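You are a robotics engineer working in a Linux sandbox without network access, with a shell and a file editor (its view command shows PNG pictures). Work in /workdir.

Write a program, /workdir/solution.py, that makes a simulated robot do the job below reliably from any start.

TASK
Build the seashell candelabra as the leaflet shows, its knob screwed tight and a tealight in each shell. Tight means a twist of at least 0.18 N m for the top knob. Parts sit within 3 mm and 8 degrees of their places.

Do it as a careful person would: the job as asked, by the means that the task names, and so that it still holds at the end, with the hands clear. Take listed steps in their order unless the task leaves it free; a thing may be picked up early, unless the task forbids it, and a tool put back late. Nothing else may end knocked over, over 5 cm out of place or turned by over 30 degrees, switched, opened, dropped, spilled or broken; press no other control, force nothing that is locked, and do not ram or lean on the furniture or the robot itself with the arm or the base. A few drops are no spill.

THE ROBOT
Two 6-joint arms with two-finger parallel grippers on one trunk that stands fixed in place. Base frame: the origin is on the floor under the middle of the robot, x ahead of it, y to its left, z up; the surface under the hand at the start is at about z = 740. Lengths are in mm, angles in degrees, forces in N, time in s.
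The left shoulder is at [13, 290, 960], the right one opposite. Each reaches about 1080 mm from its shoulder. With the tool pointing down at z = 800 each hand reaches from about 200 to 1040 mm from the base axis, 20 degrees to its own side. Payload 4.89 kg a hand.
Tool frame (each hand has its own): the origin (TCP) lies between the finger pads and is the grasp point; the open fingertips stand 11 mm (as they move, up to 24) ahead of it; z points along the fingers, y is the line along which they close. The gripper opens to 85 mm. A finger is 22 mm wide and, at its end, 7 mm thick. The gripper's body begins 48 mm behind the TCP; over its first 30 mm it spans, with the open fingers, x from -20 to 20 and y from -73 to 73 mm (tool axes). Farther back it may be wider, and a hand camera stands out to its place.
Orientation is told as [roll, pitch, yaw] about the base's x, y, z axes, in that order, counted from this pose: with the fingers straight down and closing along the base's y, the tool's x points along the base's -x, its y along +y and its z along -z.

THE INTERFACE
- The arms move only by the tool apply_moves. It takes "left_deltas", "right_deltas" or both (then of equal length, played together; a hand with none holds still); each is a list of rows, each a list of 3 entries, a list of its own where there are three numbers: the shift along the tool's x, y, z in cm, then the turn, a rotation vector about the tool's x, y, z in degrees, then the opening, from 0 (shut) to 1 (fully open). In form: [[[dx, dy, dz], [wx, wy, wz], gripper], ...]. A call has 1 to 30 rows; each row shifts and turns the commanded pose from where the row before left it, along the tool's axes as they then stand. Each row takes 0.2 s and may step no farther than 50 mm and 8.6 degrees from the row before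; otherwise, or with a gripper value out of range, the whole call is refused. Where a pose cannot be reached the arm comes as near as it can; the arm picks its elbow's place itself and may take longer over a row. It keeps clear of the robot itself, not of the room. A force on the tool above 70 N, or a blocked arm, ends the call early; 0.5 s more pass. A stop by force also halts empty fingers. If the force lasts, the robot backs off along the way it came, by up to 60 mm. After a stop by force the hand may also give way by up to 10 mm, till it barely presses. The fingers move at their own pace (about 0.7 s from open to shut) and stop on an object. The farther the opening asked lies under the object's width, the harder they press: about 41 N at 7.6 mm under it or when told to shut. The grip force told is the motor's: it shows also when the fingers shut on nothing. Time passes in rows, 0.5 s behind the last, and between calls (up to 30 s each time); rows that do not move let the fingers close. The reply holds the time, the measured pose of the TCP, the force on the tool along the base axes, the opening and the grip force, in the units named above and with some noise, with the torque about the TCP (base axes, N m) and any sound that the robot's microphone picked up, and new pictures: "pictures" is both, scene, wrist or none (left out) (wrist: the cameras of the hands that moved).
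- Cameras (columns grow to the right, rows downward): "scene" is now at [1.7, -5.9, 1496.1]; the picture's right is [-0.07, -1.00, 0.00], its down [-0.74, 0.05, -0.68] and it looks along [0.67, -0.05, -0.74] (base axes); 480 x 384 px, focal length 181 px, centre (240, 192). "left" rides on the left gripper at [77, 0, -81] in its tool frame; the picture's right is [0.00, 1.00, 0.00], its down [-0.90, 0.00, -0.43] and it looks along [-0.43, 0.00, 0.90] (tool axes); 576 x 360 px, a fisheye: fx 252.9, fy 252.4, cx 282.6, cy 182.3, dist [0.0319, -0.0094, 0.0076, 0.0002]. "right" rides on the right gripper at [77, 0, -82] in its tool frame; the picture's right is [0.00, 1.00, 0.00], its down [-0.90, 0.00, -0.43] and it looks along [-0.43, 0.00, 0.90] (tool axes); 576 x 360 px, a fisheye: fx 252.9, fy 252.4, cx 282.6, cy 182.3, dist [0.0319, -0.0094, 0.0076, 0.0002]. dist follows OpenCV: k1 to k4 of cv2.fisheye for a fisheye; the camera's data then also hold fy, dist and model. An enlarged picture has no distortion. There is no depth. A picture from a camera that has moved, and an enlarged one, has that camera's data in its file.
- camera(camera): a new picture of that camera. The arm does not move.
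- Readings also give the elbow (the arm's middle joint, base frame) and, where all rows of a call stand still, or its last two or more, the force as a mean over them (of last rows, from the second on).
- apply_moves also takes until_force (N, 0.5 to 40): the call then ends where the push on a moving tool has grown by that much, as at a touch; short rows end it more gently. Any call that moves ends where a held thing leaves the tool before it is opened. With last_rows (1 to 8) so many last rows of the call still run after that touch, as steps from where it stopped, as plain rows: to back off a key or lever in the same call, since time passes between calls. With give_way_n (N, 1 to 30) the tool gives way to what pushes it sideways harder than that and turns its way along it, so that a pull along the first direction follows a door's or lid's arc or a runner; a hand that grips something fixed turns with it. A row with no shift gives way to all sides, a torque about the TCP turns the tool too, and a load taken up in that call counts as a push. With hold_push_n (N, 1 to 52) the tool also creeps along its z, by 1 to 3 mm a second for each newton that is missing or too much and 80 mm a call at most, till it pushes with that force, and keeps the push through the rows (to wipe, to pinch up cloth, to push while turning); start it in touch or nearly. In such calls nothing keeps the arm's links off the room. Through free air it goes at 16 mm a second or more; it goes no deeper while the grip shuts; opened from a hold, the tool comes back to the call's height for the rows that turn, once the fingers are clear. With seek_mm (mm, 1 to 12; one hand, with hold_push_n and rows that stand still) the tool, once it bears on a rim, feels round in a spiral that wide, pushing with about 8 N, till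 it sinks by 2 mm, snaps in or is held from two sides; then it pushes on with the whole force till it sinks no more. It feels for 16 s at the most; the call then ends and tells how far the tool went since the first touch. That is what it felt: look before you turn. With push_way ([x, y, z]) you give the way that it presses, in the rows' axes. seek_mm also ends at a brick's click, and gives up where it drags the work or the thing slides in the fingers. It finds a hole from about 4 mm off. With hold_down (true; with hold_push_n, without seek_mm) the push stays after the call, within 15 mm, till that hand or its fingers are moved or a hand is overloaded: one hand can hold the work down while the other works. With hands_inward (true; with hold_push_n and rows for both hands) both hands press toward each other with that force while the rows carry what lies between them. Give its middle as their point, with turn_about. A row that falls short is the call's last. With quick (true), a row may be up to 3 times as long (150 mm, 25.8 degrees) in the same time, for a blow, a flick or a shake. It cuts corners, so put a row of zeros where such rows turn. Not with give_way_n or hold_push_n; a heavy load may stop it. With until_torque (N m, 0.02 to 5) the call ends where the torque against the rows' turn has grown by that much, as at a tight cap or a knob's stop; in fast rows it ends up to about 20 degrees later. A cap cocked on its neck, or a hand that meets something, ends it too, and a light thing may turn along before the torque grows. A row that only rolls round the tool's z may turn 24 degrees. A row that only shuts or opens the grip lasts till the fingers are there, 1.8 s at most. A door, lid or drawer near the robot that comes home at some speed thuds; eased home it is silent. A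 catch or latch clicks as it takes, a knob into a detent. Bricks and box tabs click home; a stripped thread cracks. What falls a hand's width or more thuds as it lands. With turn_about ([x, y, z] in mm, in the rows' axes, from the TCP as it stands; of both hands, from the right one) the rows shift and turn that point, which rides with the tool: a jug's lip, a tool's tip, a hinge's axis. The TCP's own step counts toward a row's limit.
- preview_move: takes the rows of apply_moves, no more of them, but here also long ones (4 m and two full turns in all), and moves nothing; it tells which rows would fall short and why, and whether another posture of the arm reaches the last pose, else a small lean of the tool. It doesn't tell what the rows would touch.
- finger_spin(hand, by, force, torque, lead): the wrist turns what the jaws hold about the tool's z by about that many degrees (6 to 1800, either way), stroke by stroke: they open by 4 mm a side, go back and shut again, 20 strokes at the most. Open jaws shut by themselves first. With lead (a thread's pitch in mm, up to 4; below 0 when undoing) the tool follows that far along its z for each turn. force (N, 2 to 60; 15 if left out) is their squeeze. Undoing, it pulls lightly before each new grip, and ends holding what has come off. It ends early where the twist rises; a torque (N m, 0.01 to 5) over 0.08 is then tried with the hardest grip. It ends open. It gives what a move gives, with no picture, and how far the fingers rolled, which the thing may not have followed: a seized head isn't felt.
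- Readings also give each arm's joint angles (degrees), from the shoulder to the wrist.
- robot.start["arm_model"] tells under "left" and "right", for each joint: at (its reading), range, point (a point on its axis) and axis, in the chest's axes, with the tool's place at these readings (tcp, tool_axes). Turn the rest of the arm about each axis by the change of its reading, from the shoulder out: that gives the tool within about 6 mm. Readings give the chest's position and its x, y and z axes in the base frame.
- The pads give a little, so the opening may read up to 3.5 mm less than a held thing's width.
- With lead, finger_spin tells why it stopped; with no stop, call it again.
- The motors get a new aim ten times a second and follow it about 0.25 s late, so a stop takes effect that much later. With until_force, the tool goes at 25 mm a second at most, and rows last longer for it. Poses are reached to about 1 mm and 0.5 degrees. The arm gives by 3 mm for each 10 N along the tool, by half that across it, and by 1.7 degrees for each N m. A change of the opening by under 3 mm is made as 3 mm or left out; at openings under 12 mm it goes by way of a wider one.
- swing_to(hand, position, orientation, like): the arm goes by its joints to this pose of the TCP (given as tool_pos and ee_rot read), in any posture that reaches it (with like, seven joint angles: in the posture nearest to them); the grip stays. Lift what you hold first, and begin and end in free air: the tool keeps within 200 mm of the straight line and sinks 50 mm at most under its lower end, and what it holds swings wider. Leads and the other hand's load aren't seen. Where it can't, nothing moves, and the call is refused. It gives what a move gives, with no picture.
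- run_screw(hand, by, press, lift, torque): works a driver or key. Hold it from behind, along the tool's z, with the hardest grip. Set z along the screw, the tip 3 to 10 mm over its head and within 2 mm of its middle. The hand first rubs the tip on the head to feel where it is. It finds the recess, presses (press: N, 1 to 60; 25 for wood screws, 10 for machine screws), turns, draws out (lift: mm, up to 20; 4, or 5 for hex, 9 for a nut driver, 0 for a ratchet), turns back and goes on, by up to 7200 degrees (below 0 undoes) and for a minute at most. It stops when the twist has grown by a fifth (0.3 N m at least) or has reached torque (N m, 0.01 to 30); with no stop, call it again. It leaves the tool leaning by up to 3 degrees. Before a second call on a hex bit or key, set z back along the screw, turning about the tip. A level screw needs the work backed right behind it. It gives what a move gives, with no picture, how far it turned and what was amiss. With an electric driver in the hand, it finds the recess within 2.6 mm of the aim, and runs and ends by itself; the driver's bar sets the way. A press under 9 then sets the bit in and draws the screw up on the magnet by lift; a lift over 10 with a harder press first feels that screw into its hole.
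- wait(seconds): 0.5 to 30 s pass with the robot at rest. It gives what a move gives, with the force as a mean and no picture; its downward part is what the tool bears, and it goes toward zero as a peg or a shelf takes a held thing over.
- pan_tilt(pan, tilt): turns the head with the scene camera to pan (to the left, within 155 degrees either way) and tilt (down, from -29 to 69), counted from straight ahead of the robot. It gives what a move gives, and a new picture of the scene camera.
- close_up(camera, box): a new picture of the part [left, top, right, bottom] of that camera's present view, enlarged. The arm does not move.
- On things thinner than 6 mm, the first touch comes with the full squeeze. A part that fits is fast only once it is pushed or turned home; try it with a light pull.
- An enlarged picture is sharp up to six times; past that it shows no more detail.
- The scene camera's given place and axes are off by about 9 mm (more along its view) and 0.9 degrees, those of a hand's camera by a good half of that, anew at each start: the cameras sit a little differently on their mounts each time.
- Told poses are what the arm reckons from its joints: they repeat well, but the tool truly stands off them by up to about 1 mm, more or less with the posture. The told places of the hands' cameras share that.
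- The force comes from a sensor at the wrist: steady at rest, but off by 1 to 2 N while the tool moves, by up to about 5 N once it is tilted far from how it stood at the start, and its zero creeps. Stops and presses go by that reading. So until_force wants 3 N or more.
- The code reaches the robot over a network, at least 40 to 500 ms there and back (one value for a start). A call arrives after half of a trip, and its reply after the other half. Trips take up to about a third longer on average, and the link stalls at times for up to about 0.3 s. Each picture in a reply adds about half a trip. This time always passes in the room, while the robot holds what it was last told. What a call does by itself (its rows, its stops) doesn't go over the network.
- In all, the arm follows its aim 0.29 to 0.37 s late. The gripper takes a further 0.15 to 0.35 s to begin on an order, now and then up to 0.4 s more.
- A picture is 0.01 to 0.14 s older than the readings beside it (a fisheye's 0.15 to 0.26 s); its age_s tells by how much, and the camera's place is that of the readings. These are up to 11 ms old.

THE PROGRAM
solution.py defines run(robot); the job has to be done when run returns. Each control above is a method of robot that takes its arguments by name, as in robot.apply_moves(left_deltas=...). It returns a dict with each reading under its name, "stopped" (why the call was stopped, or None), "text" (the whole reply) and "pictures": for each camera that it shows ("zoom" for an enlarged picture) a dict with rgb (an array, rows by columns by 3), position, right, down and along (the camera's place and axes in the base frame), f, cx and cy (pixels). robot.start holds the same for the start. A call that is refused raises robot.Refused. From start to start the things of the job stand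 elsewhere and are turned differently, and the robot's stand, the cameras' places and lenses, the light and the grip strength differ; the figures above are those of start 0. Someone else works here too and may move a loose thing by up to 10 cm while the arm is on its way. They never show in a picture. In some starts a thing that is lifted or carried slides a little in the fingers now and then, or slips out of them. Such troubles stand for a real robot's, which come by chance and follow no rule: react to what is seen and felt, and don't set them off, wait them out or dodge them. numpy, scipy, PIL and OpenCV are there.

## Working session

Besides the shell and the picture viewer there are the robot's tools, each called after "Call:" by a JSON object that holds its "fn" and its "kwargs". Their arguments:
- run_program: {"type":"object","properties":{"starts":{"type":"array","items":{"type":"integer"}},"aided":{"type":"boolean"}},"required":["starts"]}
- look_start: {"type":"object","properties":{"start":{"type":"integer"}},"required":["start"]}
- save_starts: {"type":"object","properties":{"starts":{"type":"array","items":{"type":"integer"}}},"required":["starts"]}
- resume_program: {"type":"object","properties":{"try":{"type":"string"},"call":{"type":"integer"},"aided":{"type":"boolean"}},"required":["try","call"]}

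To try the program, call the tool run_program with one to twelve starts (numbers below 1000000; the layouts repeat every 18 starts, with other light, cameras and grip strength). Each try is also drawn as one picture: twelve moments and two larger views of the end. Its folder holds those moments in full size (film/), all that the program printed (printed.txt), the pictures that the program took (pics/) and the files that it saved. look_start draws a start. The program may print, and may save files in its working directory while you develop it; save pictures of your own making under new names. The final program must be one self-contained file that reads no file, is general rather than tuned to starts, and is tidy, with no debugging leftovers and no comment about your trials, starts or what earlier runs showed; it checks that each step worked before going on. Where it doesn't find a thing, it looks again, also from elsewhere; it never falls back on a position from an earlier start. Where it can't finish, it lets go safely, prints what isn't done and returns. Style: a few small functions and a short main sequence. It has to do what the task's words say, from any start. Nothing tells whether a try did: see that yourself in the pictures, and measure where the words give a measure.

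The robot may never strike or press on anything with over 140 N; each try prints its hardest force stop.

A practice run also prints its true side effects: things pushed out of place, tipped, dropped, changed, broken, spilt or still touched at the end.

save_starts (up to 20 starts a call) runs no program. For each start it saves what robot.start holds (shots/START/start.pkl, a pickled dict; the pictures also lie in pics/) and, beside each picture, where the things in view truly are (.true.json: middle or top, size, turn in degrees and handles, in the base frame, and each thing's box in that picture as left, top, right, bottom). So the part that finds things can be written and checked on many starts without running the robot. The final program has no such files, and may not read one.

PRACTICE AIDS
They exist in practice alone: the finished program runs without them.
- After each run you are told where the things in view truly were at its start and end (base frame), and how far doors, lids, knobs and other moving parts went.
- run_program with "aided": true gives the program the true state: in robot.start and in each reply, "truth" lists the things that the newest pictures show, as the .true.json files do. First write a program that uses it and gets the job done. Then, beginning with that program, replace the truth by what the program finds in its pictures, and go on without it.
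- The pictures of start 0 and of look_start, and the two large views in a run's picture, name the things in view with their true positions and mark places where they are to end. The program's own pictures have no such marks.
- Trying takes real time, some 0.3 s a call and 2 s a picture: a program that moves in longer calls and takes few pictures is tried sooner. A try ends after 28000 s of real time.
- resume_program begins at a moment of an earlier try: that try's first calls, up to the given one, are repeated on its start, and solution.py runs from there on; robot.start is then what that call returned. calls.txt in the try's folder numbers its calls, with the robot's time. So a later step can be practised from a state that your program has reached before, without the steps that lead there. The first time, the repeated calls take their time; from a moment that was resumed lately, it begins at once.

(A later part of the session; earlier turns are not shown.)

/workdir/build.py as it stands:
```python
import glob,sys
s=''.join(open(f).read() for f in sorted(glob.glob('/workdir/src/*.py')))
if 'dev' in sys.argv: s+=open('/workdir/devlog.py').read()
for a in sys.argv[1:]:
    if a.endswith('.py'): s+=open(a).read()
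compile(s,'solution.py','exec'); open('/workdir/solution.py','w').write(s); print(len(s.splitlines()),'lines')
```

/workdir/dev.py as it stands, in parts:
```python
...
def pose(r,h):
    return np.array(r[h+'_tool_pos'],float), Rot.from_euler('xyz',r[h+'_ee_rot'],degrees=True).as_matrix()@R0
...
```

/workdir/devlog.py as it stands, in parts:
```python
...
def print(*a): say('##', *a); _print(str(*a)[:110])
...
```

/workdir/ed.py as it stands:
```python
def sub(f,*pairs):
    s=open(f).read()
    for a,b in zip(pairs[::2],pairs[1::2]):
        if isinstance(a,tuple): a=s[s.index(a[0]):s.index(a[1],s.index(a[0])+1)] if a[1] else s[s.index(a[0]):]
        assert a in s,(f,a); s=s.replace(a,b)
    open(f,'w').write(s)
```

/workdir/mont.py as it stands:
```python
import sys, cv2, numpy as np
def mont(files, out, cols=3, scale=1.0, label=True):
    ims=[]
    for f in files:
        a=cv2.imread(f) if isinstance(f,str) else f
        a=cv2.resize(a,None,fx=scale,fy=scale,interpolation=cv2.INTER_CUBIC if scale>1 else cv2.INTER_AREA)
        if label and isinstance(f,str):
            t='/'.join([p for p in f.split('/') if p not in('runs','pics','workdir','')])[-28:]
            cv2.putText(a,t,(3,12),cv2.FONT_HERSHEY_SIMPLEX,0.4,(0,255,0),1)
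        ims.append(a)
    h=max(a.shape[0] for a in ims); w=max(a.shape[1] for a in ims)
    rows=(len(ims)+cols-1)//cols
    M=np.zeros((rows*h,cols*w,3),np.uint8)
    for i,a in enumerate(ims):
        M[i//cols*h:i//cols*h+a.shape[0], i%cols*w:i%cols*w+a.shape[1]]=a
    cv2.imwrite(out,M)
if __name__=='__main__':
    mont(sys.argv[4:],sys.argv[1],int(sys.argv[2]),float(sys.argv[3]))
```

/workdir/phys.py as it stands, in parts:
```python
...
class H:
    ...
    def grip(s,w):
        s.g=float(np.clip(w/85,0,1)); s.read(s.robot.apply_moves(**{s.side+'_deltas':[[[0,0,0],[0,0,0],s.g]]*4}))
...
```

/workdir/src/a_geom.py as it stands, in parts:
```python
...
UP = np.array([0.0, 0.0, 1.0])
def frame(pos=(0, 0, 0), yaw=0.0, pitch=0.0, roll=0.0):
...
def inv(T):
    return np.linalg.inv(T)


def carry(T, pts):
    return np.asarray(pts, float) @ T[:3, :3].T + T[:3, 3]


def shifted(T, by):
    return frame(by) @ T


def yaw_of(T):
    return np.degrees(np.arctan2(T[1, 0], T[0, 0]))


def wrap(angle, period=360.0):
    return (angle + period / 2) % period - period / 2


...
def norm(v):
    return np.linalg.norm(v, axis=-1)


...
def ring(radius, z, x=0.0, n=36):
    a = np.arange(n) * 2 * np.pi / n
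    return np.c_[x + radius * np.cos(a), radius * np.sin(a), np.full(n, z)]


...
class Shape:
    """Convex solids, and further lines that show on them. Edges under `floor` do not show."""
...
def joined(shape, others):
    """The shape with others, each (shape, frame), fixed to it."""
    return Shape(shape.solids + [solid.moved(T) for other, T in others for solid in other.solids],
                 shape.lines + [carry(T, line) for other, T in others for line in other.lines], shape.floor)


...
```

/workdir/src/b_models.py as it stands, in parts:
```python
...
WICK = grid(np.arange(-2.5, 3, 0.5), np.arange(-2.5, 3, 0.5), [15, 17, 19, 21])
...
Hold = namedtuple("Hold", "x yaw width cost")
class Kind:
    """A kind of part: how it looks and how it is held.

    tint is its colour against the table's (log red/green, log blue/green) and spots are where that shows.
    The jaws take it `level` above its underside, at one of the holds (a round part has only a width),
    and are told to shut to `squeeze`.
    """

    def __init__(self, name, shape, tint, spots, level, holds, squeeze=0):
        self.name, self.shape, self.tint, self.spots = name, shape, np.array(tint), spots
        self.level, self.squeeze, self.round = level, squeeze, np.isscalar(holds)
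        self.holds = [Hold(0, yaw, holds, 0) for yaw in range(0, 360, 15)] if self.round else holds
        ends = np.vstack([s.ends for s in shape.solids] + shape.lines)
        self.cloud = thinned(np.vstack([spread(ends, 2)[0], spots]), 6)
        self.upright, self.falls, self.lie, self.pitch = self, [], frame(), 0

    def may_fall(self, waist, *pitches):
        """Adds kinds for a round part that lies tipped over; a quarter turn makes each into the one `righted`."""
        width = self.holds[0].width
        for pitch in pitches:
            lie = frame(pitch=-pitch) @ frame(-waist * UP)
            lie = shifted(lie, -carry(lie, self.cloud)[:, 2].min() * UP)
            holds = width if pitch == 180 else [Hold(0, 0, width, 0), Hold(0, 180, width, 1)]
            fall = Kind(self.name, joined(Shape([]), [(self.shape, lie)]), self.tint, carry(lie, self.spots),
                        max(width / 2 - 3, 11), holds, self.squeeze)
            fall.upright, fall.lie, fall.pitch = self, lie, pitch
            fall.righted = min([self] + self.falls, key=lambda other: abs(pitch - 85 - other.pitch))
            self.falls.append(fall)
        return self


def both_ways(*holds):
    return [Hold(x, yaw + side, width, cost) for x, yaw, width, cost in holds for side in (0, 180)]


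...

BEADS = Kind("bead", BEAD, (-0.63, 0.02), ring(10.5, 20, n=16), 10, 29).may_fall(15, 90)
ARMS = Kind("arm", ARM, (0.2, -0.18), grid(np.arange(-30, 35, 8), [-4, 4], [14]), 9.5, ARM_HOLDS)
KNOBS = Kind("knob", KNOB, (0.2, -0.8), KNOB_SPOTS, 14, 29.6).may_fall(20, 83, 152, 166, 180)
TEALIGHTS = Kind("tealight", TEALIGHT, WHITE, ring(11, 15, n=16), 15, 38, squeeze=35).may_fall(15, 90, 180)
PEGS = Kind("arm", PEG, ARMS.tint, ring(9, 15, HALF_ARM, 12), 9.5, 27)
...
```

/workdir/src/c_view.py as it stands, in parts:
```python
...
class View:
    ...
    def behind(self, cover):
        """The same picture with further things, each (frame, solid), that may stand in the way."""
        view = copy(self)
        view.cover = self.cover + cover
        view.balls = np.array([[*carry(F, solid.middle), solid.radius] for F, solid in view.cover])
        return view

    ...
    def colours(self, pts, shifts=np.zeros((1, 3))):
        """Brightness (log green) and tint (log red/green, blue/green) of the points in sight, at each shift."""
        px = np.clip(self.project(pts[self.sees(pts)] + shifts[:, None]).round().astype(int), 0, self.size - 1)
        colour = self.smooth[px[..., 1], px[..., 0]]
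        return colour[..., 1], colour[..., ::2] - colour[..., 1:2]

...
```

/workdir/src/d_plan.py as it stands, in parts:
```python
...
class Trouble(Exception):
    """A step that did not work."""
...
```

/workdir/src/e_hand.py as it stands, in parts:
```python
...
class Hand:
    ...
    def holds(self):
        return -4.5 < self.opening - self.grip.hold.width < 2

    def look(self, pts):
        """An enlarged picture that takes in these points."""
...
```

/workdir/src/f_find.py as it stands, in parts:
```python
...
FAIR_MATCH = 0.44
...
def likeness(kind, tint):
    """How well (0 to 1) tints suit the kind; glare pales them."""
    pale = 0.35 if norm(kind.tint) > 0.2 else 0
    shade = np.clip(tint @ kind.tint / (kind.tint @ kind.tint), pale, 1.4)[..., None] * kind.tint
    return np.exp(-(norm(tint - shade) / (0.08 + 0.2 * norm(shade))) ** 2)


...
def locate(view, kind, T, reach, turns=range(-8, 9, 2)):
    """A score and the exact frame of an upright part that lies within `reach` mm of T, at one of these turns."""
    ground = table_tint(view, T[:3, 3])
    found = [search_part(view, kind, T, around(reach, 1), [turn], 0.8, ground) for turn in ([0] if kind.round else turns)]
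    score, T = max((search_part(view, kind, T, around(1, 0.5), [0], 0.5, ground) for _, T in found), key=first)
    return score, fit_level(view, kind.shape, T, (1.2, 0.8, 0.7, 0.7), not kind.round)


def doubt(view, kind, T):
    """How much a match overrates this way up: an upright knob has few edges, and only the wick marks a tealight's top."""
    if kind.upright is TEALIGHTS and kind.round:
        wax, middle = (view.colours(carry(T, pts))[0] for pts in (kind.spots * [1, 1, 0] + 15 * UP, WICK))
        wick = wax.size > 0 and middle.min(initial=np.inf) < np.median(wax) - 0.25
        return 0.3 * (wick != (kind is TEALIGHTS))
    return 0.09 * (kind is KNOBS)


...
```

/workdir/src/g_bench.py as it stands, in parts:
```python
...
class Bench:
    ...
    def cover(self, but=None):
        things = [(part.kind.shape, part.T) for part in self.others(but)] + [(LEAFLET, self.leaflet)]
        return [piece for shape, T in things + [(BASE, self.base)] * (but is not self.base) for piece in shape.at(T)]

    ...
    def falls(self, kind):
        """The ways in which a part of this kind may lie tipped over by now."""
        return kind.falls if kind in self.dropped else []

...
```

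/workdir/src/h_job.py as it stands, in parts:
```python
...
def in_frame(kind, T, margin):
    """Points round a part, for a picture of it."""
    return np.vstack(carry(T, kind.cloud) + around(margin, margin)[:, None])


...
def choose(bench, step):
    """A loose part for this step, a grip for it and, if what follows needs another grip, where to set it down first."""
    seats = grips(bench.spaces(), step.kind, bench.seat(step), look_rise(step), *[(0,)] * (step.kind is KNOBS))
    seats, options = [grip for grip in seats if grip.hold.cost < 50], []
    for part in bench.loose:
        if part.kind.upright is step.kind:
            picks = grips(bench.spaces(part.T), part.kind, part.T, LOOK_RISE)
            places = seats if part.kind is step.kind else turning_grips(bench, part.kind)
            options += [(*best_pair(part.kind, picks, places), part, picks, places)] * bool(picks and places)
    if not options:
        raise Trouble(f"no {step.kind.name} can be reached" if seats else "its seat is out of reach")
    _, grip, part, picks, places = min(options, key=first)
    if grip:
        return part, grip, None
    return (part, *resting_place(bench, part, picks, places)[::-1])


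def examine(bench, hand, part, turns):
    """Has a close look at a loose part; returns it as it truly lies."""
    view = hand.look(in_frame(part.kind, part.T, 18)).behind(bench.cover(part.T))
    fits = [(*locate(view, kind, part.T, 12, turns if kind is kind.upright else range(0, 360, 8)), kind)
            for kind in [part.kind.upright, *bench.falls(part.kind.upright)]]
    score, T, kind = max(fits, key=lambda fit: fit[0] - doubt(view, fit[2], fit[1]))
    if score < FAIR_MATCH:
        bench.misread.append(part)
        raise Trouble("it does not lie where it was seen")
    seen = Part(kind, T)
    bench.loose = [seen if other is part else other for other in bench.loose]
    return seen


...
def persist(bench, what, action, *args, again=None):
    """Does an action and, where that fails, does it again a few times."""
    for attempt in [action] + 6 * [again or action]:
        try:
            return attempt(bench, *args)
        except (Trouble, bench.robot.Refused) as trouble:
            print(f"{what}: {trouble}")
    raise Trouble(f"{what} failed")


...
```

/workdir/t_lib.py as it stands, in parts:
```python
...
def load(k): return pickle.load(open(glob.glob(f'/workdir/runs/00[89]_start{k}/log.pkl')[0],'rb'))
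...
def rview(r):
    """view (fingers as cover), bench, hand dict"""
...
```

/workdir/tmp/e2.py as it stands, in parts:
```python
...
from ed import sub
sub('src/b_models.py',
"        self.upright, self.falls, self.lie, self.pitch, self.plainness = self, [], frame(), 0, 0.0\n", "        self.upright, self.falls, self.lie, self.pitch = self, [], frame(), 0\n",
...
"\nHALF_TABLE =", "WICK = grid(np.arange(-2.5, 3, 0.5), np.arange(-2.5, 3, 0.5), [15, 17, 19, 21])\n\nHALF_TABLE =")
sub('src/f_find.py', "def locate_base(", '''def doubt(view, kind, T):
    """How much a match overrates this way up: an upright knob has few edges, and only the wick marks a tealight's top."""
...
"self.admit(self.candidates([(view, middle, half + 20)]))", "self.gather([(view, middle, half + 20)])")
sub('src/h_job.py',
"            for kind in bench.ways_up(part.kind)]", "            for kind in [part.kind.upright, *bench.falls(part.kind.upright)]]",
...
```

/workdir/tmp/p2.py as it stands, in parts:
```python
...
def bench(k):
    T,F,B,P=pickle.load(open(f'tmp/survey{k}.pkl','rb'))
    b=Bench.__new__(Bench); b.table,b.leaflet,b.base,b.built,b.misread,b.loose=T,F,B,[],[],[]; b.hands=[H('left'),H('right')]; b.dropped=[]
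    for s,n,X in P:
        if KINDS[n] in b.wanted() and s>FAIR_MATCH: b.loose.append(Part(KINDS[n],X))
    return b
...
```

View /workdir/tmp/a.png

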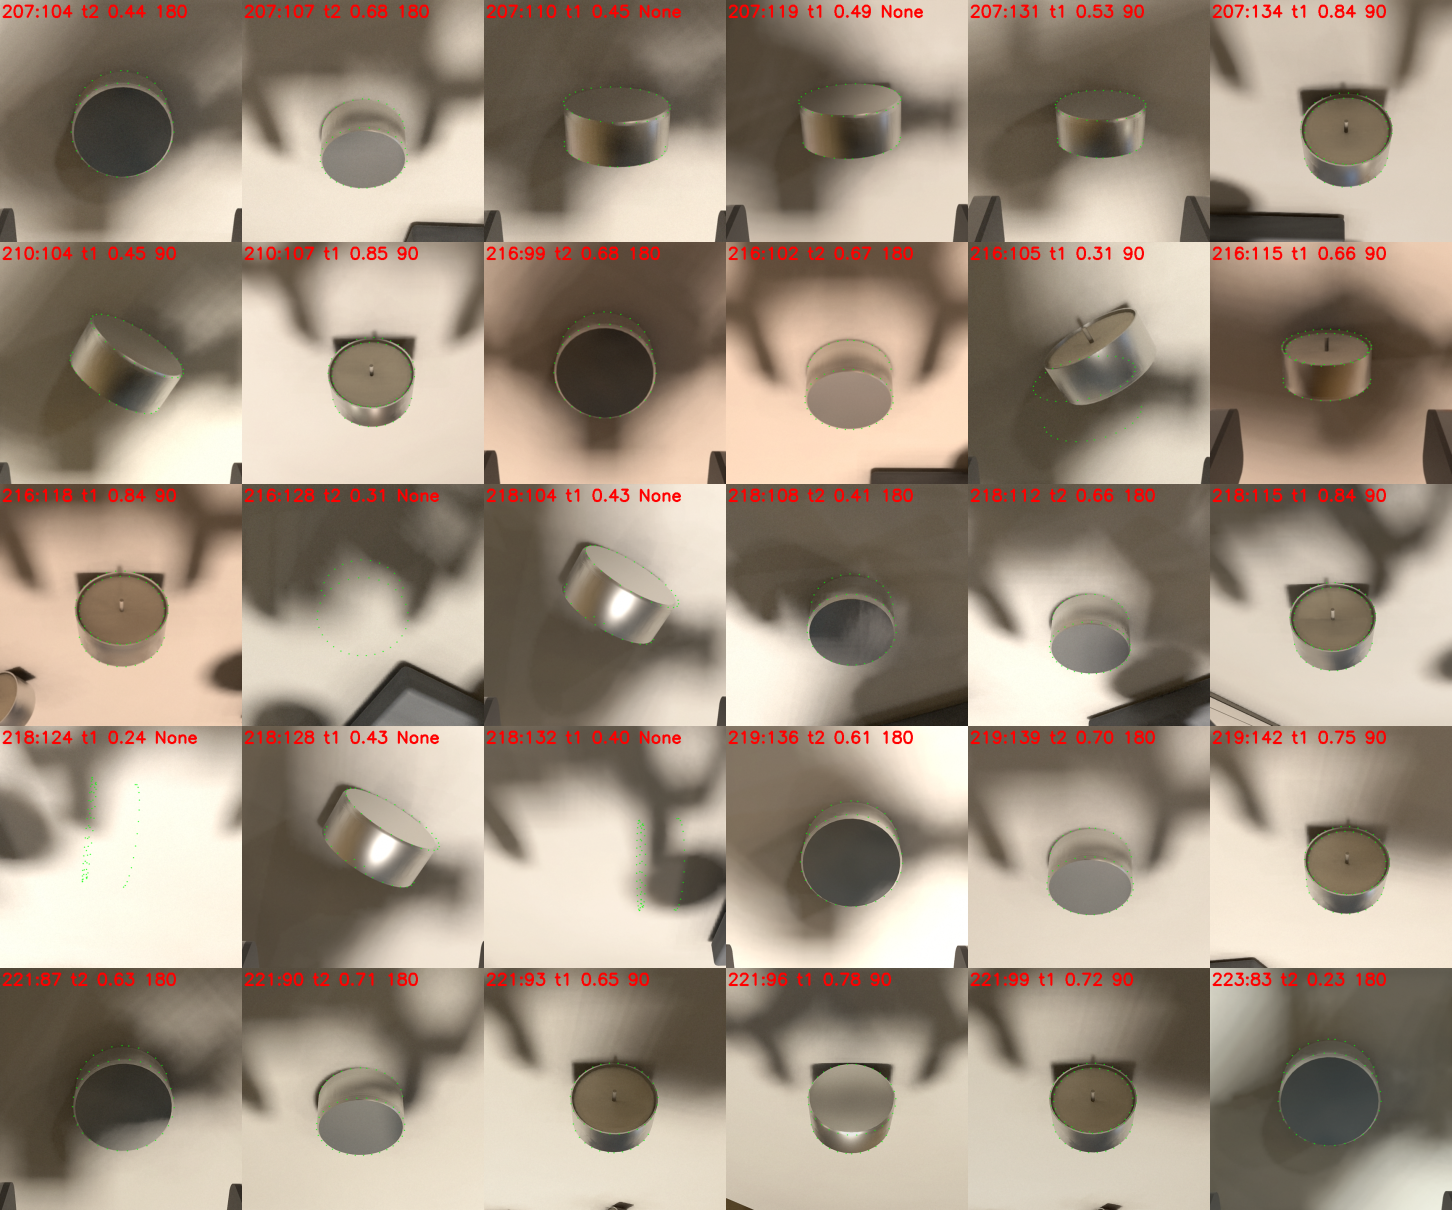

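```bash
cd /workdir && cat > tmp/e3.py <<'EOF'
import sys; sys.path.insert(0,'/workdir')
from ed import sub
sub('src/b_models.py',
"    tint is its colour against the table's (log red/green, log blue/green) and spots are where that shows.\n",
"    tint is its colour against the table's (log red/green, log blue/green), to within `leeway`, at the spots.\n",
"        self.upright, self.falls, self.lie, self.pitch = self, [], frame(), 0\n",
"        self.upright, self.falls, self.lie, self.pitch, self.leeway = self, [], frame(), 0, 0.08\n",
("    def may_fall(", "def both_ways"), '''    def may_fall(self, waist, pitches, leeway=0.08):
        """Adds kinds for a round part that lies tipped over and is then held at its waist.

        A quarter turn makes each of them into the kind `righted`.
        """
        width = self.holds[0].width
        for pitch in pitches:
            lie = frame(pitch=-pitch) @ frame(-self.cloud[:, 2].max() / 2 * UP)
            lie = shifted(lie, -carry(lie, self.cloud)[:, 2].min() * UP)
            x = carry(lie, waist * UP)[0]
            holds = width if pitch == 180 else [Hold(x, 0, width, 0), Hold(x, 180, width, 1)]
            fall = Kind(self.name, joined(Shape([]), [(self.shape, lie)]), self.tint, carry(lie, self.spots),
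                        max(width / 2 - 3, 11), holds, self.squeeze)
            fall.upright, fall.lie, fall.pitch, fall.leeway = self, lie, pitch, leeway
            fall.righted = min([self] + self.falls, key=lambda other: abs(pitch - 85 - other.pitch))
            self.falls.append(fall)
        return self


''',
".may_fall(15, 90)\n", ".may_fall(15, [90])\n", ".may_fall(20, 83, 152, 166, 180)", ".may_fall(20, [83, 152, 166, 180])", ".may_fall(15, 90, 180)", ".may_fall(15, [90, 180], 0.3)")
sub('src/f_find.py', "(0.08 + 0.2 * norm(shade))", "(kind.leeway + 0.2 * norm(shade))",
("    if kind.upright is TEALIGHTS and kind.round:", "    return 0.09"), '''    if kind.upright is TEALIGHTS:
        top = carry(inv(T @ kind.lie), view.pose[:3, 3])[2] > 8
        face = T @ kind.lie @ (frame() if top else frame(16 * UP, pitch=180))
        wax, middle = (view.colours(carry(face, pts))[0] for pts in (ring(7, 15), WICK))
        wick = wax.size > 0 and middle.min(initial=np.inf) < np.median(wax) - 0.25
        return 0.3 * (wick != top)
''')
sub('src/h_job.py',
("    view = hand.look(in_frame(part.kind, part.T, 18))", "    if score < FAIR_MATCH:"), '''    falls = [(fall, range(start, start + 180, 8)) for fall in bench.falls(part.kind.upright) for start in (0, 180)]
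    reach = 20 if falls else 12
    view = hand.look(in_frame(part.kind, part.T, reach + 6)).behind(bench.cover(part.T))
    fits = [(*locate(view, kind, part.T, reach, turns), kind) for kind, turns in [(part.kind.upright, turns)] + falls]
    score, T, kind = max(fits, key=lambda fit: fit[0] - doubt(view, fit[2], fit[1]))
''',
'''    if not options:
        raise Trouble(f"no {step.kind.name} can be reached" if seats else "its seat is out of reach")
''', '''    if not seats:
        raise Trouble("its seat is out of reach")
    if not options:
        bench.misread += [part for part in bench.loose if part.kind.upright is step.kind]
        raise Trouble(f"no {step.kind.name} can be reached")
''')
EOF
python3 tmp/e3.py && cat > tmp/f3.py <<'EOF'
import sys; sys.path.insert(0,'/workdir')
from t_lib import *
L=pickle.load(open('tmp/fall_looks.pkl','rb')); o=[]; seen={}
for r in L[int(sys.argv[1])::2]:
    if r['kind'][:4]!='teal': continue
    tilt=r['true']['tilt'] if r['true'] else None
    key=(r['name'].split(':')[0],tilt,tuple((r['T'][:2,3]/8).round())); seen[key]=seen.get(key,0)+1
    if seen[key]>1: continue
    v,b,h=rview(r); v=v.behind(b.cover(r['T'])); up=TEALIGHTS
    fits=[(*locate(v,k,r['T'],20,t),k) for k,t in [(up,[0])]+[(f,range(s,s+180,8)) for f in up.falls for s in (0,180)]]
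    s,T,k=max(fits,key=lambda f:f[0]-doubt(v,f[2],f[1])); d=doubt(v,k,T)
    err='' if not r['true'] else f"e{norm(T[:2,3]-r['true']['centre'][:2]):.0f}"+(f" y{wrap(yaw_of(T)-r['true']['yaw']):.0f}" if k.pitch==90 else '')
    ok=tilt is not None and abs(k.pitch-tilt)<10 and not d and s>.6 and tilt!=90
    o.append('.' if ok else f"[{r['name']} {tilt}>{k.pitch} {s:.2f}{'D'*bool(d)} {err}]")
print(' '.join(o))
EOF
python3 tmp/f3.py 0 > tmp/o1.txt & python3 tmp/f3.py 1 > tmp/o2.txt; wait; cat tmp/o1.txt tmp/o2.txt
```

```text
[20/201:96 90>90 0.85 e0 y-91] . [20/201:114 None>0 0.75 ] [20/201:120 None>90 0.68 ] [20/201:126 None>0 0.81 ] [20/204:120 None>180 0.71 ] [20/204:126 90>90 0.86 e0 y90] [20/204:135 None>180 0.24 ] [20/204:142 90>90 0.82 e1 y-91] . [20/204:157 90>90 0.74 e3 y86] . [20/214:101 90>90 0.82 e1 y-89] [20/214:110 90>90 0.74 e1 y-86] . . . [23/207:110 None>90 0.59 ] [23/207:119 None>90 0.47 ] [23/207:125 None>0 0.82 ] [23/207:134 90>90 0.85 e1 y-91] [23/210:104 90>90 0.43 e1 y92] . . [23/216:89 None>0 0.67 ] . [23/216:105 90>90 0.64 e0 y91] [23/216:115 90>90 0.68 e0 y-90] . . [23/218:108 180>180 0.59 e1] [23/218:115 90>90 0.85 e1 y90] [23/218:124 None>90 0.27 ] [23/218:132 None>90 0.42 ] [23/218:139 None>0 0.67 ] . . . . . [23/221:96 90>90 0.80 e1 y-90] . [23/221:114 None>0 0.79 ] . [23/223:90 90>90 0.85 e1 y89] [23/223:96 None>90 0.54 ] . [23/227:89 90>90 0.76 e1 y90] . [23/227:104 90>90 0.79 e0 y89]
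. . [20/201:111 None>0 0.70 ] [20/201:117 None>90 0.71 ] . [20/204:123 90>90 0.86 e1 y90] . [20/204:139 90>90 0.71 e2 y-93] . [20/204:160 90>90 0.83 e1 y90] [20/204:169 None>0 0.74 ] [20/214:98 None>180 0.67 ] . [20/214:113 90>90 0.83 e0 y-91] . . . . [23/207:122 None>90 0.85 ] [23/207:131 90>90 0.58 e0 y-91] . [23/210:107 90>90 0.85 e1 y-90] [23/210:116 None>0 0.77 ] . [23/216:93 None>0 0.84 ] . . [23/216:118 90>90 0.84 e2 y-90] [23/216:128 None>90 0.32 ] . [23/218:104 None>90 0.54 ] . . [23/218:128 None>90 0.55 ] [23/218:136 None>90 0.82 ] . [23/219:142 90>90 0.85 e0 y-91] [23/219:151 None>0 0.69 ] . [23/221:93 90>90 0.82 e1 y-91] . . [23/223:93 90>90 0.84 e1 y89] . [23/223:108 None>0 0.85 ] . [23/227:92 None>0 0.71 ] . [23/227:107 90>90 0.77 e0 y90] [23/227:139 90>90 0.77 e1 y90]
```

```bash
cd /workdir && grep -A12 "left the tool" runs/023_start216/log.txt | cut -c1-150 | head -n 16; python3 - <<'EOF'
import sys; sys.path.insert(0,'/workdir')
from ed import sub
sub('src/h_job.py', "[action] + 6 * [again or action]", "[action] + 9 * [again or action]")
EOF
python3 build.py dev tmp/x_fall.py; grep -h "left the tool" runs/*/log.txt runs/*/printed.txt | grep -v "##" | cut -c1-100 | sort | uniq | head
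```

```text
[1218|1666]    ! apply_moves stopped in row 9 (right hand): the held thing left the tool; the commanded pose is now the measured one 
[1218|1666] ## fitting the tealight: the right hand did not arrive: stopped in row 9 (right hand): the held thing left the tool; the commanded pose is
[1227|1672]   ease side [0.3 0.2] 3.0 -4.6
[1235|1683]   base 0.76 d [1.6 1.4] 0.3 | err [-0.7  0.9  0. ] yaw -0 tilt 0
[1235|1690] survey: missing []
[1235|1692] step 13 tealight at [ 598.9 -215.1] left (0, 0) tilt 0 cost 0.0 
[1250|1699]   locate tealight 0.84 d [-1.7 -1.   0. ] 0.0 | err [-73.7  17.8   8. ] yaw 60 tilt 90
[1250|1699]   locate tealight1 0.42 d [1.1 3.9 0. ] -167.6 | err [-71.   22.8   8. ] yaw -108 tilt 90
[1250|1699]   locate tealight2 0.81 d [-1.9 -1.   0. ] -0.0 | err [-74.   17.9   8. ] yaw 60 tilt 90
[1260|1708]   took, opening 37.6
[1263|1712]   load 0.69>0.69  d [-0.1  0.   0.3] pitch -0.2 | err [ 70.1  88.4 137.3] yaw -160 tilt 180
[1263|1712]   locate purple shell 0.81 d [ 1.3 -0.4  0. ] 0.1 | err [0.3 0.3 0. ] yaw 0 tilt 0
[1270|1721]   ease side [ 0.2 -0.1] 0.4!
[1274|1727]   locate tealight 0.87 d [0.1 0.3 0. ] 0.0 | err [71.7 88.7 70. ] yaw 20 tilt 180
1489 lines
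[ 119| 210]    ! apply_moves stopped in row 7 (left hand): the held thing left the tool; the command
[ 119| 210] topple trouble the left hand was stopped on its way up: stopped in row 7 (left hand): th
[ 155| 240]    ! apply_moves stopped in row 3 (right hand): the held thing left the tool; the comman
[ 155| 240] topple trouble the right hand did not arrive: stopped in row 3 (right hand): the held th
[ 384| 566]    ! apply_moves stopped in row 6 (left hand): the held thing left the tool; the command
[ 553| 890]    ! apply_moves stopped in row 26 (left hand): the held thing left the tool; the comman
[ 582| 934]    ! apply_moves stopped in row 5 (left hand): the held thing left the tool; the command
[ 804|1259]    ! apply_moves stopped in row 6 (right hand): the held thing left the tool; the comman
[1023|1741]    ! apply_moves stopped in row 5 (right hand): the held thing left the tool; the comman
[1104|1523]    ! apply_moves stopped in row 6 (right hand): the held thing left the tool; the comman
```

Call:
{"fn": "run_program", "kwargs": {"starts": [216,218,221,227,229,231], "aided": true}}

```text
start 216: the program ran to its end; ended at 1434 s after 484 calls; force stops 0; side effects: none; picture: runs/024_start216/film.png
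truly, at the start (base frame, mm): candelabra base middle [656.0, 6.0, 826.0], turned 0.0 degrees; spacer bead middle [556.0, 167.0, 750.0], turned -53.0 degrees; driftwood arm middle [857.0, -35.0, 751.0], turned -15.0 degrees; shell dish middle [1047.0, -491.0, 750.0], turned -57.0 degrees; tealight middle [706.0, -254.0, 748.0], turned 144.0 degrees; spacer bead middle [764.0, 431.0, 750.0], turned 131.0 degrees; driftwood arm middle [827.0, 213.0, 751.0], turned -109.0 degrees; shell dish middle [586.0, -157.0, 750.0], turned 52.0 degrees; tealight middle [770.0, -474.0, 748.0], turned -143.0 degrees; spacer bead middle [660.0, 215.0, 750.0], turned -68.0 degrees; driftwood arm middle [730.0, 321.0, 751.0], turned -161.0 degrees; shell dish middle [887.0, -446.0, 750.0], turned 94.0 degrees; tealight middle [854.0, -123.0, 748.0], turned -102.0 degrees; spacer bead middle [838.0, 37.0, 750.0], turned 72.0 degrees; driftwood arm middle [893.0, 369.0, 751.0], turned 117.0 degrees; shell dish middle [777.0, -132.0, 750.0], turned 124.0 degrees
truly, at the end (base frame, mm): candelabra base middle [656.0, 7.0, 826.0], turned 0.0 degrees; spacer bead middle [656.0, 6.0, 807.0], turned -40.0 degrees; driftwood arm middle [698.0, 5.0, 863.0], turned -1.0 degrees; shell dish middle [569.0, 7.0, 807.0], turned -180.0 degrees; tealight middle [654.0, -78.0, 853.0], turned -141.0 degrees; spacer bead middle [656.0, 7.0, 842.0], turned -171.0 degrees; driftwood arm middle [655.0, -35.0, 828.0], turned -91.0 degrees; shell dish middle [654.0, -81.0, 842.0], turned -90.0 degrees; tealight middle [740.0, 4.0, 888.0], turned -157.0 degrees; spacer bead middle [656.0, 7.0, 772.0], turned -73.0 degrees; driftwood arm middle [614.0, 7.0, 793.0], turned 179.0 degrees; shell dish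 middle [743.0, 4.0, 877.0], turned 1.0 degrees; tealight middle [656.0, 91.0, 923.0], turned -87.0 degrees; spacer bead middle [655.0, 7.0, 877.0], turned -21.0 degrees; driftwood arm middle [656.0, 49.0, 898.0], turned 89.0 degrees; shell dish middle [656.0, 94.0, 912.0], turned 90.0 degrees
The candelabra is built.

start 218: the program ran to its end; ended at 1339 s after 481 calls; force stops 0; side effects: none; picture: runs/024_start218/film.png
truly, at the start (base frame, mm): candelabra base middle [553.0, -87.0, 826.0], turned -96.0 degrees; spacer bead middle [590.0, 208.0, 750.0], turned 94.0 degrees; driftwood arm middle [465.0, 92.0, 751.0], turned 53.0 degrees; shell dish middle [637.0, -400.0, 750.0], turned 136.0 degrees; tealight middle [881.0, -480.0, 748.0], turned 44.0 degrees; spacer bead middle [836.0, 116.0, 750.0], turned -128.0 degrees; driftwood arm middle [600.0, 85.0, 751.0], turned -84.0 degrees; shell dish middle [730.0, -76.0, 750.0], turned -141.0 degrees; tealight middle [469.0, -483.0, 748.0], turned 151.0 degrees; spacer bead middle [425.0, 227.0, 750.0], turned 13.0 degrees; driftwood arm middle [710.0, 145.0, 751.0], turned 90.0 degrees; shell dish middle [766.0, -398.0, 750.0], turned -148.0 degrees; tealight middle [671.0, -186.0, 748.0], turned -96.0 degrees; spacer bead middle [635.0, 365.0, 750.0], turned -27.0 degrees; driftwood arm middle [936.0, 229.0, 751.0], turned -51.0 degrees; shell dish middle [747.0, -189.0, 750.0], turned 180.0 degrees
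truly, at the end (base frame, mm): candelabra base middle [553.0, -87.0, 826.0], turned -96.0 degrees; spacer bead middle [552.0, -87.0, 877.0], turned -146.0 degrees; driftwood arm middle [594.0, -91.0, 863.0], turned -6.0 degrees; shell dish middle [467.0, -77.0, 807.0], turned 175.0 degrees; tealight middle [469.0, -77.0, 818.0], turned 39.0 degrees; spacer bead middle [553.0, -87.0, 807.0], turned -135.0 degrees; driftwood arm middle [548.0, -129.0, 828.0], turned -96.0 degrees; shell dish middle [544.0, -174.0, 842.0], turned -96.0 degrees; tealight middle [544.0, -171.0, 853.0], turned -140.0 degrees; spacer bead middle [552.0, -87.0, 772.0], turned 7.0 degrees; driftwood arm middle [511.0, -82.0, 793.0], turned 174.0 degrees; shell dish middle [639.0, -96.0, 877.0], turned -5.0 degrees; tealight middle [561.0, -3.0, 923.0], turned -143.0 degrees; spacer bead middle [553.0, -86.0, 842.0], turned 26.0 degrees; driftwood arm middle [557.0, -45.0, 898.0], turned 84.0 degrees; shell dish middle [561.0, 0.0, 912.0], turned 85.0 degrees
The candelabra is built.

start 221: the program ran to its end; ended at 1396 s after 493 calls; force stops 0; side effects: none; picture: runs/024_start221/film.png
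truly, at the start (base frame, mm): candelabra base middle [835.0, 29.0, 826.0], turned -6.0 degrees; spacer bead middle [867.0, 167.0, 750.0], turned -118.0 degrees; driftwood arm middle [655.0, 192.0, 751.0], turned 158.0 degrees; shell dish middle [921.0, -167.0, 750.0], turned -73.0 degrees; tealight middle [771.0, -408.0, 748.0], turned 63.0 degrees; spacer bead middle [636.0, -45.0, 750.0], turned 149.0 degrees; driftwood arm middle [811.0, 262.0, 751.0], turned -157.0 degrees; shell dish middle [883.0, -286.0, 750.0], turned 2.0 degrees; tealight middle [690.0, -396.0, 748.0], turned -54.0 degrees; spacer bead middle [748.0, 365.0, 750.0], turned 51.0 degrees; driftwood arm middle [869.0, 405.0, 751.0], turned 160.0 degrees; shell dish middle [653.0, -144.0, 750.0], turned -85.0 degrees; tealight middle [692.0, -488.0, 748.0], turned 49.0 degrees; spacer bead middle [1018.0, 385.0, 750.0], turned -5.0 degrees; driftwood arm middle [1008.0, 225.0, 751.0], turned -134.0 degrees; shell dish middle [705.0, -258.0, 750.0], turned -58.0 degrees
truly, at the end (base frame, mm): candelabra base middle [835.0, 29.0, 826.0], turned -6.0 degrees; spacer bead middle [835.0, 29.0, 877.0], turned -153.0 degrees; driftwood arm middle [793.0, 33.0, 793.0], turned 174.0 degrees; shell dish middle [748.0, 38.0, 807.0], turned 174.0 degrees; tealight middle [843.0, 113.0, 923.0], turned -16.0 degrees; spacer bead middle [836.0, 29.0, 807.0], turned -17.0 degrees; driftwood arm middle [831.0, -12.0, 828.0], turned -96.0 degrees; shell dish middle [826.0, -57.0, 842.0], turned -96.0 degrees; tealight middle [750.0, 38.0, 818.0], turned 132.0 degrees; spacer bead middle [834.0, 29.0, 772.0], turned 43.0 degrees; driftwood arm middle [877.0, 25.0, 863.0], turned -5.0 degrees; shell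 dish middle [921.0, 21.0, 877.0], turned -6.0 degrees; tealight middle [826.0, -55.0, 853.0], turned 118.0 degrees; spacer bead middle [835.0, 29.0, 842.0], turned -115.0 degrees; driftwood arm middle [839.0, 71.0, 898.0], turned 84.0 degrees; shell dish middle [844.0, 116.0, 912.0], turned 84.0 degrees
The candelabra is built.

start 227: the program ran to its end; ended at 1585 s after 548 calls; force stops 0; side effects: none; picture: runs/024_start227/film.png
truly, at the start (base frame, mm): candelabra base middle [790.0, 55.0, 826.0], turned -23.0 degrees; spacer bead middle [558.0, 295.0, 750.0], turned -11.0 degrees; driftwood arm middle [997.0, 294.0, 751.0], turned -97.0 degrees; shell dish middle [864.0, -115.0, 750.0], turned -67.0 degrees; tealight middle [703.0, -386.0, 748.0], turned 123.0 degrees; spacer bead middle [631.0, 354.0, 750.0], turned -174.0 degrees; driftwood arm middle [709.0, 284.0, 751.0], turned -159.0 degrees; shell dish middle [487.0, -263.0, 750.0], turned 63.0 degrees; tealight middle [788.0, -227.0, 748.0], turned 139.0 degrees; spacer bead middle [751.0, 209.0, 750.0], turned -151.0 degrees; driftwood arm middle [869.0, 256.0, 751.0], turned -82.0 degrees; shell dish middle [502.0, -79.0, 750.0], turned -163.0 degrees; tealight middle [701.0, -220.0, 748.0], turned -32.0 degrees; spacer bead middle [793.0, 367.0, 750.0], turned 30.0 degrees; driftwood arm middle [627.0, 136.0, 751.0], turned -123.0 degrees; shell dish middle [680.0, -98.0, 750.0], turned 78.0 degrees
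truly, at the end (base frame, mm): candelabra base middle [790.0, 55.0, 826.0], turned -23.0 degrees; spacer bead middle [789.0, 55.0, 772.0], turned -36.0 degrees; driftwood arm middle [807.0, 93.0, 898.0], turned 66.0 degrees; shell dish middle [710.0, 89.0, 807.0], turned 157.0 degrees; tealight middle [868.0, 20.0, 888.0], turned 144.0 degrees; spacer bead middle [791.0, 55.0, 842.0], turned -121.0 degrees; driftwood arm middle [752.0, 71.0, 793.0], turned 157.0 degrees; shell dish middle [755.0, -26.0, 842.0], turned -114.0 degrees; tealight middle [824.0, 132.0, 923.0], turned 93.0 degrees; spacer bead middle [790.0, 55.0, 877.0], turned -38.0 degrees; driftwood arm middle [829.0, 38.0, 863.0], turned -23.0 degrees; shell dish middle [870.0, 20.0, 877.0], turned -23.0 degrees; tealight middle [756.0, -24.0, 853.0], turned -72.0 degrees; spacer bead middle [790.0, 54.0, 807.0], turned 6.0 degrees; driftwood arm middle [773.0, 16.0, 828.0], turned -113.0 degrees; shell dish middle [825.0, 135.0, 912.0], turned 67.0 degrees
fitting the tealight: no tealight can be reached
The candelabra is built.

start 229: the program ran to its end; ended at 1431 s after 501 calls; force stops 0; side effects: none; picture: runs/024_start229/film.png
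truly, at the start (base frame, mm): candelabra base middle [807.0, -14.0, 826.0], turned 75.0 degrees; spacer bead middle [745.0, 195.0, 750.0], turned -129.0 degrees; driftwood arm middle [642.0, 139.0, 751.0], turned -79.0 degrees; shell dish middle [813.0, -205.0, 750.0], turned -92.0 degrees; tealight middle [1011.0, -291.0, 748.0], turned 10.0 degrees; spacer bead middle [879.0, 340.0, 750.0], turned 75.0 degrees; driftwood arm middle [605.0, 317.0, 751.0], turned -161.0 degrees; shell dish middle [713.0, -225.0, 750.0], turned -132.0 degrees; tealight middle [876.0, -498.0, 748.0], turned -20.0 degrees; spacer bead middle [821.0, 500.0, 750.0], turned -115.0 degrees; driftwood arm middle [827.0, 353.0, 751.0], turned -89.0 degrees; shell dish middle [1041.0, -398.0, 750.0], turned 51.0 degrees; tealight middle [628.0, -40.0, 748.0], turned -112.0 degrees; spacer bead middle [718.0, 424.0, 750.0], turned -4.0 degrees; driftwood arm middle [881.0, 226.0, 751.0], turned -96.0 degrees; shell dish middle [821.0, -344.0, 750.0], turned 1.0 degrees
truly, at the end (base frame, mm): candelabra base middle [807.0, -14.0, 826.0], turned 75.0 degrees; spacer bead middle [807.0, -14.0, 807.0], turned -90.0 degrees; driftwood arm middle [796.0, -55.0, 828.0], turned -105.0 degrees; shell dish middle [723.0, 10.0, 807.0], turned 164.0 degrees; tealight middle [785.0, -97.0, 853.0], turned -36.0 degrees; spacer bead middle [807.0, -14.0, 877.0], turned 59.0 degrees; driftwood arm middle [767.0, -3.0, 793.0], turned 164.0 degrees; shell dish middle [784.0, -99.0, 842.0], turned -105.0 degrees; tealight middle [724.0, 9.0, 818.0], turned 69.0 degrees; spacer bead middle [808.0, -14.0, 842.0], turned 123.0 degrees; driftwood arm middle [818.0, 26.0, 898.0], turned 74.0 degrees;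 tealight middle [829.0, 66.0, 923.0], turned -30.0 degrees; spacer bead middle [807.0, -14.0, 772.0], turned -20.0 degrees; driftwood arm middle [848.0, -24.0, 863.0], turned -14.0 degrees; shell dish middle [830.0, 70.0, 912.0], turned 71.0 degrees; tealight middle [888.0, -35.0, 888.0], turned -5.0 degrees
The candelabra is built.

start 231: the program ran to its end; ended at 1678 s after 541 calls; force stops 0; side effects: none; picture: runs/024_start231/film.png
truly, at the start (base frame, mm): candelabra base middle [582.0, -100.0, 826.0], turned 81.0 degrees; spacer bead middle [836.0, 297.0, 750.0], turned 20.0 degrees; driftwood arm middle [709.0, 43.0, 751.0], turned -13.0 degrees; shell dish middle [788.0, -40.0, 750.0], turned 88.0 degrees; tealight middle [725.0, -308.0, 748.0], turned -23.0 degrees; spacer bead middle [877.0, 493.0, 750.0], turned -13.0 degrees; driftwood arm middle [740.0, 243.0, 751.0], turned 14.0 degrees; shell dish middle [633.0, -270.0, 750.0], turned -163.0 degrees; tealight middle [681.0, -384.0, 748.0], turned -141.0 degrees; spacer bead middle [438.0, 93.0, 750.0], turned -104.0 degrees; driftwood arm middle [704.0, 379.0, 751.0], turned -113.0 degrees; shell dish middle [803.0, -164.0, 750.0], turned -11.0 degrees; tealight middle [774.0, -463.0, 748.0], turned 152.0 degrees; spacer bead middle [833.0, 365.0, 750.0], turned 1.0 degrees; driftwood arm middle [934.0, 272.0, 751.0], turned 52.0 degrees; shell dish middle [504.0, -454.0, 750.0], turned -26.0 degrees
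truly, at the end (base frame, mm): candelabra base middle [582.0, -100.0, 826.0], turned 81.0 degrees; spacer bead middle [582.0, -101.0, 877.0], turned 9.0 degrees; driftwood arm middle [624.0, -107.0, 863.0], turned -8.0 degrees; shell dish middle [497.0, -87.0, 807.0], turned 171.0 degrees; tealight middle [569.0, -184.0, 853.0], turned 137.0 degrees; spacer bead middle [583.0, -101.0, 807.0], turned -51.0 degrees; driftwood arm middle [576.0, -141.0, 828.0], turned -99.0 degrees; shell dish middle [568.0, -186.0, 842.0], turned -99.0 degrees; tealight middle [741.0, -280.0, 759.0], turned -30.0 degrees; spacer bead middle [582.0, -101.0, 772.0], turned -80.0 degrees; driftwood arm middle [541.0, -94.0, 793.0], turned 171.0 degrees; shell dish middle [668.0, -113.0, 877.0], turned -6.0 degrees; tealight middle [666.0, -113.0, 888.0], turned -110.0 degrees; spacer bead middle [583.0, -100.0, 842.0], turned 81.0 degrees; driftwood arm middle [589.0, -59.0, 898.0], turned 81.0 degrees; shell dish middle [596.0, -15.0, 912.0], turned 81.0 degrees
fitting the arm: the left hand did not arrive: stopped in row 9 (left hand): the force on the tool changed by 
fitting the tealight: no tealight can be reached
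fitting the tealight: no tealight can be reached
fitting the tealight: it does not lie where it was seen
fitting the tealight: no tealight can be reached
fitting the tealight: no tealight can be reached
fitting the tealight: it does not lie where it was seen
fitting the tealight: it does not lie where it was seen
fitting the tealight: it does not lie where it was seen
fitting the tealight: no tealight can be reached
fitting the tealight: it looks different each time
fitting the tealight failed. Not fitted: tealight.
```

```bash
cd /workdir; grep -h "took, opening 3[3-9]" runs/*/log.txt | awk '{print $NF}' | sort | uniq -c | tr '\n' ';'; echo; grep "found\|truth" runs/024_start231/log.txt | sed 's/array//g' | cut -c1-400; grep -B5 -A6 "force on the tool" runs/024_start231/log.txt | cut -c1-200 | head -n 16; echo ...; awk '/step 16/{p=1} p' runs/024_start231/log.txt | grep "step\|##\|tealight1" | cut -c1-130 | head -n 40
```

```text
      3 36.7;      2 36.8;      1 36.9;     23 37.1;     36 37.2;     21 37.3;      3 37.4;     49 37.5;     42 37.6;     22 37.7;      6 37.8;      1 38.0;      1 38.1;
[ 224| 337] found [('bead', ([835., 296.]), 0), ('bead', ([833., 365.]), 0), ('bead', ([877., 492.]), 0), ('tealight', ([ 774., -463.]), 0), ('tealight', ([ 842., -353.]), 0), ('knob', ([ 500., -233.]), 0), ('bead', ([582.,  81.]), 0), ('tealight', ([ 420., -121.]), 0), ('tealight1', ([ 690., -119.]), 80)]
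[ 224| 337] truth []
[ 410| 538]   base 0.88 d [-0.1  0.1] 0.0 
[ 427| 561]   ease side [ 0.2 -0.6] 95.0 94.0[-1,0,1] 2.2 0.1!
[ 432| 566]   locate bead 0.88 d [-0.7  0.1  0. ] -0.0 
[ 432| 567] step 3 arm at [709.2  42.7] left (-7, 0) tilt 0 cost 0.1 
[ 439| 573]   locate arm 0.75 d [0.7 0.2 0. ] -1.3 
[ 444| 578] ## fitting the arm: the left hand did not arrive: stopped in row 9 (left hand): the force on the tool changed by as much as was asked; the commanded pose now lies on the row's line, as far
[ 450| 585]   base 0.81 d [-0.2  1.3] -0.1 
[ 450| 608] survey: missing []
[ 450| 608] step 3 arm at [741.2 242.7] left (-7, 0) tilt 0 cost 0.1 
[ 476| 625]   locate arm 0.79 d [-0.3  0.3  0. ] -0.1 
[ 486| 634]   took, opening 15.9
[ 493| 642]   load 0.81>0.83 SLID d [-0.  -0.3 -1.2] pitch -0.4 
...
[1296|1929] step 16 tealight at [ 669.2 -210.3] right (0, 315) tilt 0 cost 3.1 
[1344|1935]   locate tealight1 0.25 d [-1.2 19.4  0. ] 102.6 | err [-72.9  89.1   8. ] yaw 133 tilt 90
[1344|1935]   locate tealight1 0.27 d [14.3  8.3  0. ] -59.3 | err [-57.4  78.    8. ] yaw -29 tilt 90
[1344|1936] ## fitting the tealight: it does not lie where it was seen
[1348|1979] ## fitting the tealight: no tealight can be reached
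[1348|2043] ## fitting the tealight: no tealight can be reached
[1348|2106] step 16 tealight1 at [ 744.2 -102.3] right (np.float64(-7.0), 180) tilt 40 cost 5.5 restage [ 740. -200.]
[1462|2133]   locate tealight1 0.25 d [-13.4  -2.3   0. ] 86.5 | err [  64.8    8.4 -140. ] yaw -83 tilt 0
[1462|2133]   locate tealight1 0.26 d [ 0.4 -6.   0. ] -92.9 | err [  78.7    4.7 -140. ] yaw 97 tilt 0
[1462|2133] ## fitting the tealight: it does not lie where it was seen
[1472|2183] step 16 tealight1 at [ 757.6 -104.9] right (np.float64(-7.0), 180) tilt 30 cost 3.9 restage [ 740. -200.]
[1516|2210]   locate tealight1 0.20 d [ -5.5 -19.8   0. ] 119.2 | err [ 11.2 155.3   8. ] yaw -133 tilt 90
[1516|2211]   locate tealight1 0.18 d [-17.6  18.8   0. ] -44.3 | err [  74.1   26.9 -140. ] yaw 144 tilt 0
[1516|2211] ## fitting the tealight: it does not lie where it was seen
[1526|2257] step 16 tealight1 at [739.2  -9.7] left (np.float64(-7.0), 0) tilt 40 cost 2.6 
[1565|2279]   locate tealight1 0.27 d [-9.3 20.5  0. ] 80.3 | err [  63.9  123.8 -140. ] yaw 100 tilt 0
[1565|2279]   locate tealight1 0.21 d [-17.1  20.4   0. ] -100.4 | err [  56.2  123.7 -140. ] yaw -80 tilt 0
[1565|2280] ## fitting the tealight: it does not lie where it was seen
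[1570|2322] ## fitting the tealight: no tealight can be reached
[1570|2383] step 16 tealight1 at [ 728.4 -272.5] right (np.float64(-7.0), 0) tilt 40 cost 2.2 
[1644|2405]   locate tealight1 0.66 d [13.1 -7.   0. ] 35.4 | err [0.5 0.5 8. ] yaw 91 tilt 90
[1644|2405]   locate tealight1 0.71 d [13.  -6.9  0. ] -143.7 | err [0.5 0.6 8. ] yaw -88 tilt 90
[1644|2406] step 16 tealight1 at [ 741.5 -279.4] right (np.float64(-7.0), 0) tilt 40 cost 3.3 
[1653|2413]   locate tealight1 0.76 d [-0.6 -0.4  0. ] 177.5 | err [-0.2  0.2  8. ] yaw 90 tilt 90
[1653|2414]   locate tealight1 0.77 d [-0.6 -0.4  0. ] 177.6 | err [-0.2  0.2  8. ] yaw 90 tilt 90
[1653|2414] step 16 tealight1 at [ 740.8 -279.8] right (np.float64(-7.0), 0) tilt 0 cost 0.4 restage [ 620. -280.]
[1663|2422]   locate tealight1 0.61 d [0.4 0.3 0. ] 178.4 | err [0.2 0.5 8. ] yaw -92 tilt 90
[1663|2423]   locate tealight1 0.65 d [0.5 0.4 0. ] 179.8 | err [0.3 0.6 8. ] yaw -90 tilt 90
[1663|2423] step 16 tealight1 at [ 741.3 -279.4] right (np.float64(-7.0), 0) tilt 40 cost 3.5 
[1672|2431]   locate tealight1 0.77 d [-0.3  0.   0. ] 0.3 | err [-0.   0.6  8. ] yaw -90 tilt 90
[1672|2431]   locate tealight1 0.79 d [-0.6 -0.5  0. ] 179.9 | err [-0.3  0.1  8. ] yaw 90 tilt 90
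[1672|2431] ## fitting the tealight: it looks different each time
[1672|2431] ## fitting the tealight failed. Not fitted: tealight.
```

```bash
cd /workdir && python3 - <<'EOF'
import sys; sys.path.insert(0,'/workdir')
from ed import sub
sub('src/h_job.py', "range(start, start + 180, 8)) for fall in bench.falls(part.kind.upright) for start in (0, 180)]", "range(way - 88, way + 89, 8)) for fall in bench.falls(part.kind.upright) for way in (0, 180)]",
 "[action] + 9 * [again or action]", "[action] + 14 * [again or action]")
sub('src/e_hand.py', "        return -4.5 < self.opening - self.grip.hold.width < 2", "        return max(self.grip.hold.width - 4.5, self.asked + 1) < self.opening < self.grip.hold.width + 2")
EOF
grep -h "##" runs/0{1[5-9],2*}_start*/log.txt | sed 's/.*## //; s/row [0-9]*/row/; s/fitting the [a-z ]*: //' | cut -c1-110 | sort | uniq -c | sort -rn | head -n 20; grep "force on the tool changed" runs/024_start231/log.txt | cut -c150-500; grep -n "" runs/023_start216/calls.txt | awk -F: '$1>0' | grep -n "121[6-9]\.\|122[0-2]\." | cut -c1-260 | head
```

```text
     23 The candelabra is built.
     22 it does not lie where it was seen
     21 no tealight can be reached
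     13 no knob can be reached
      9 it looks different each time
      8 the fingers did not close on it
      7 the left hand did not arrive: out of reach
      7 clearing the hands: the left hand did not arrive: out of reach
      3 fitting the tealight failed. Not fitted: tealight.
      2 the right hand was stopped on its way up: stopped in row (right hand): the held thing left the tool; the comma
      2 it lies out of reach
      2 fitting the knob failed. Not fitted: knob, purple shell, orange shell, pink shell, white shell, tealight, teal
      1 the right hand did not arrive: stopped in row (right hand): the held thing left the tool; the commanded pose i
      1 the left hand did not arrive: stopped in row (left hand): the force on the tool changed by as much as was aske
      1 measuring the cameras: the base has been moved
      1 it did not come tight, 4 mm over its seat: the twist at the wrist rose to the torque asked for
      1 fitting the white shell failed. Not fitted: white shell, tealight, tealight, tealight, tealight.
      1 fitting the tealight failed. Not fitted: tealight, tealight, tealight.
      1 fitting the bead failed. Not fitted: bead, arm, knob, purple shell, orange shell, pink shell, white shell, tea
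      1 clearing the hands failed.
e commanded pose now lies on the row's line, as far along as the tool got
393:393:393 1216.0 s apply_moves
394:394:394 1218.5 s apply_moves
395:395:395 1220.3 s apply_moves
```

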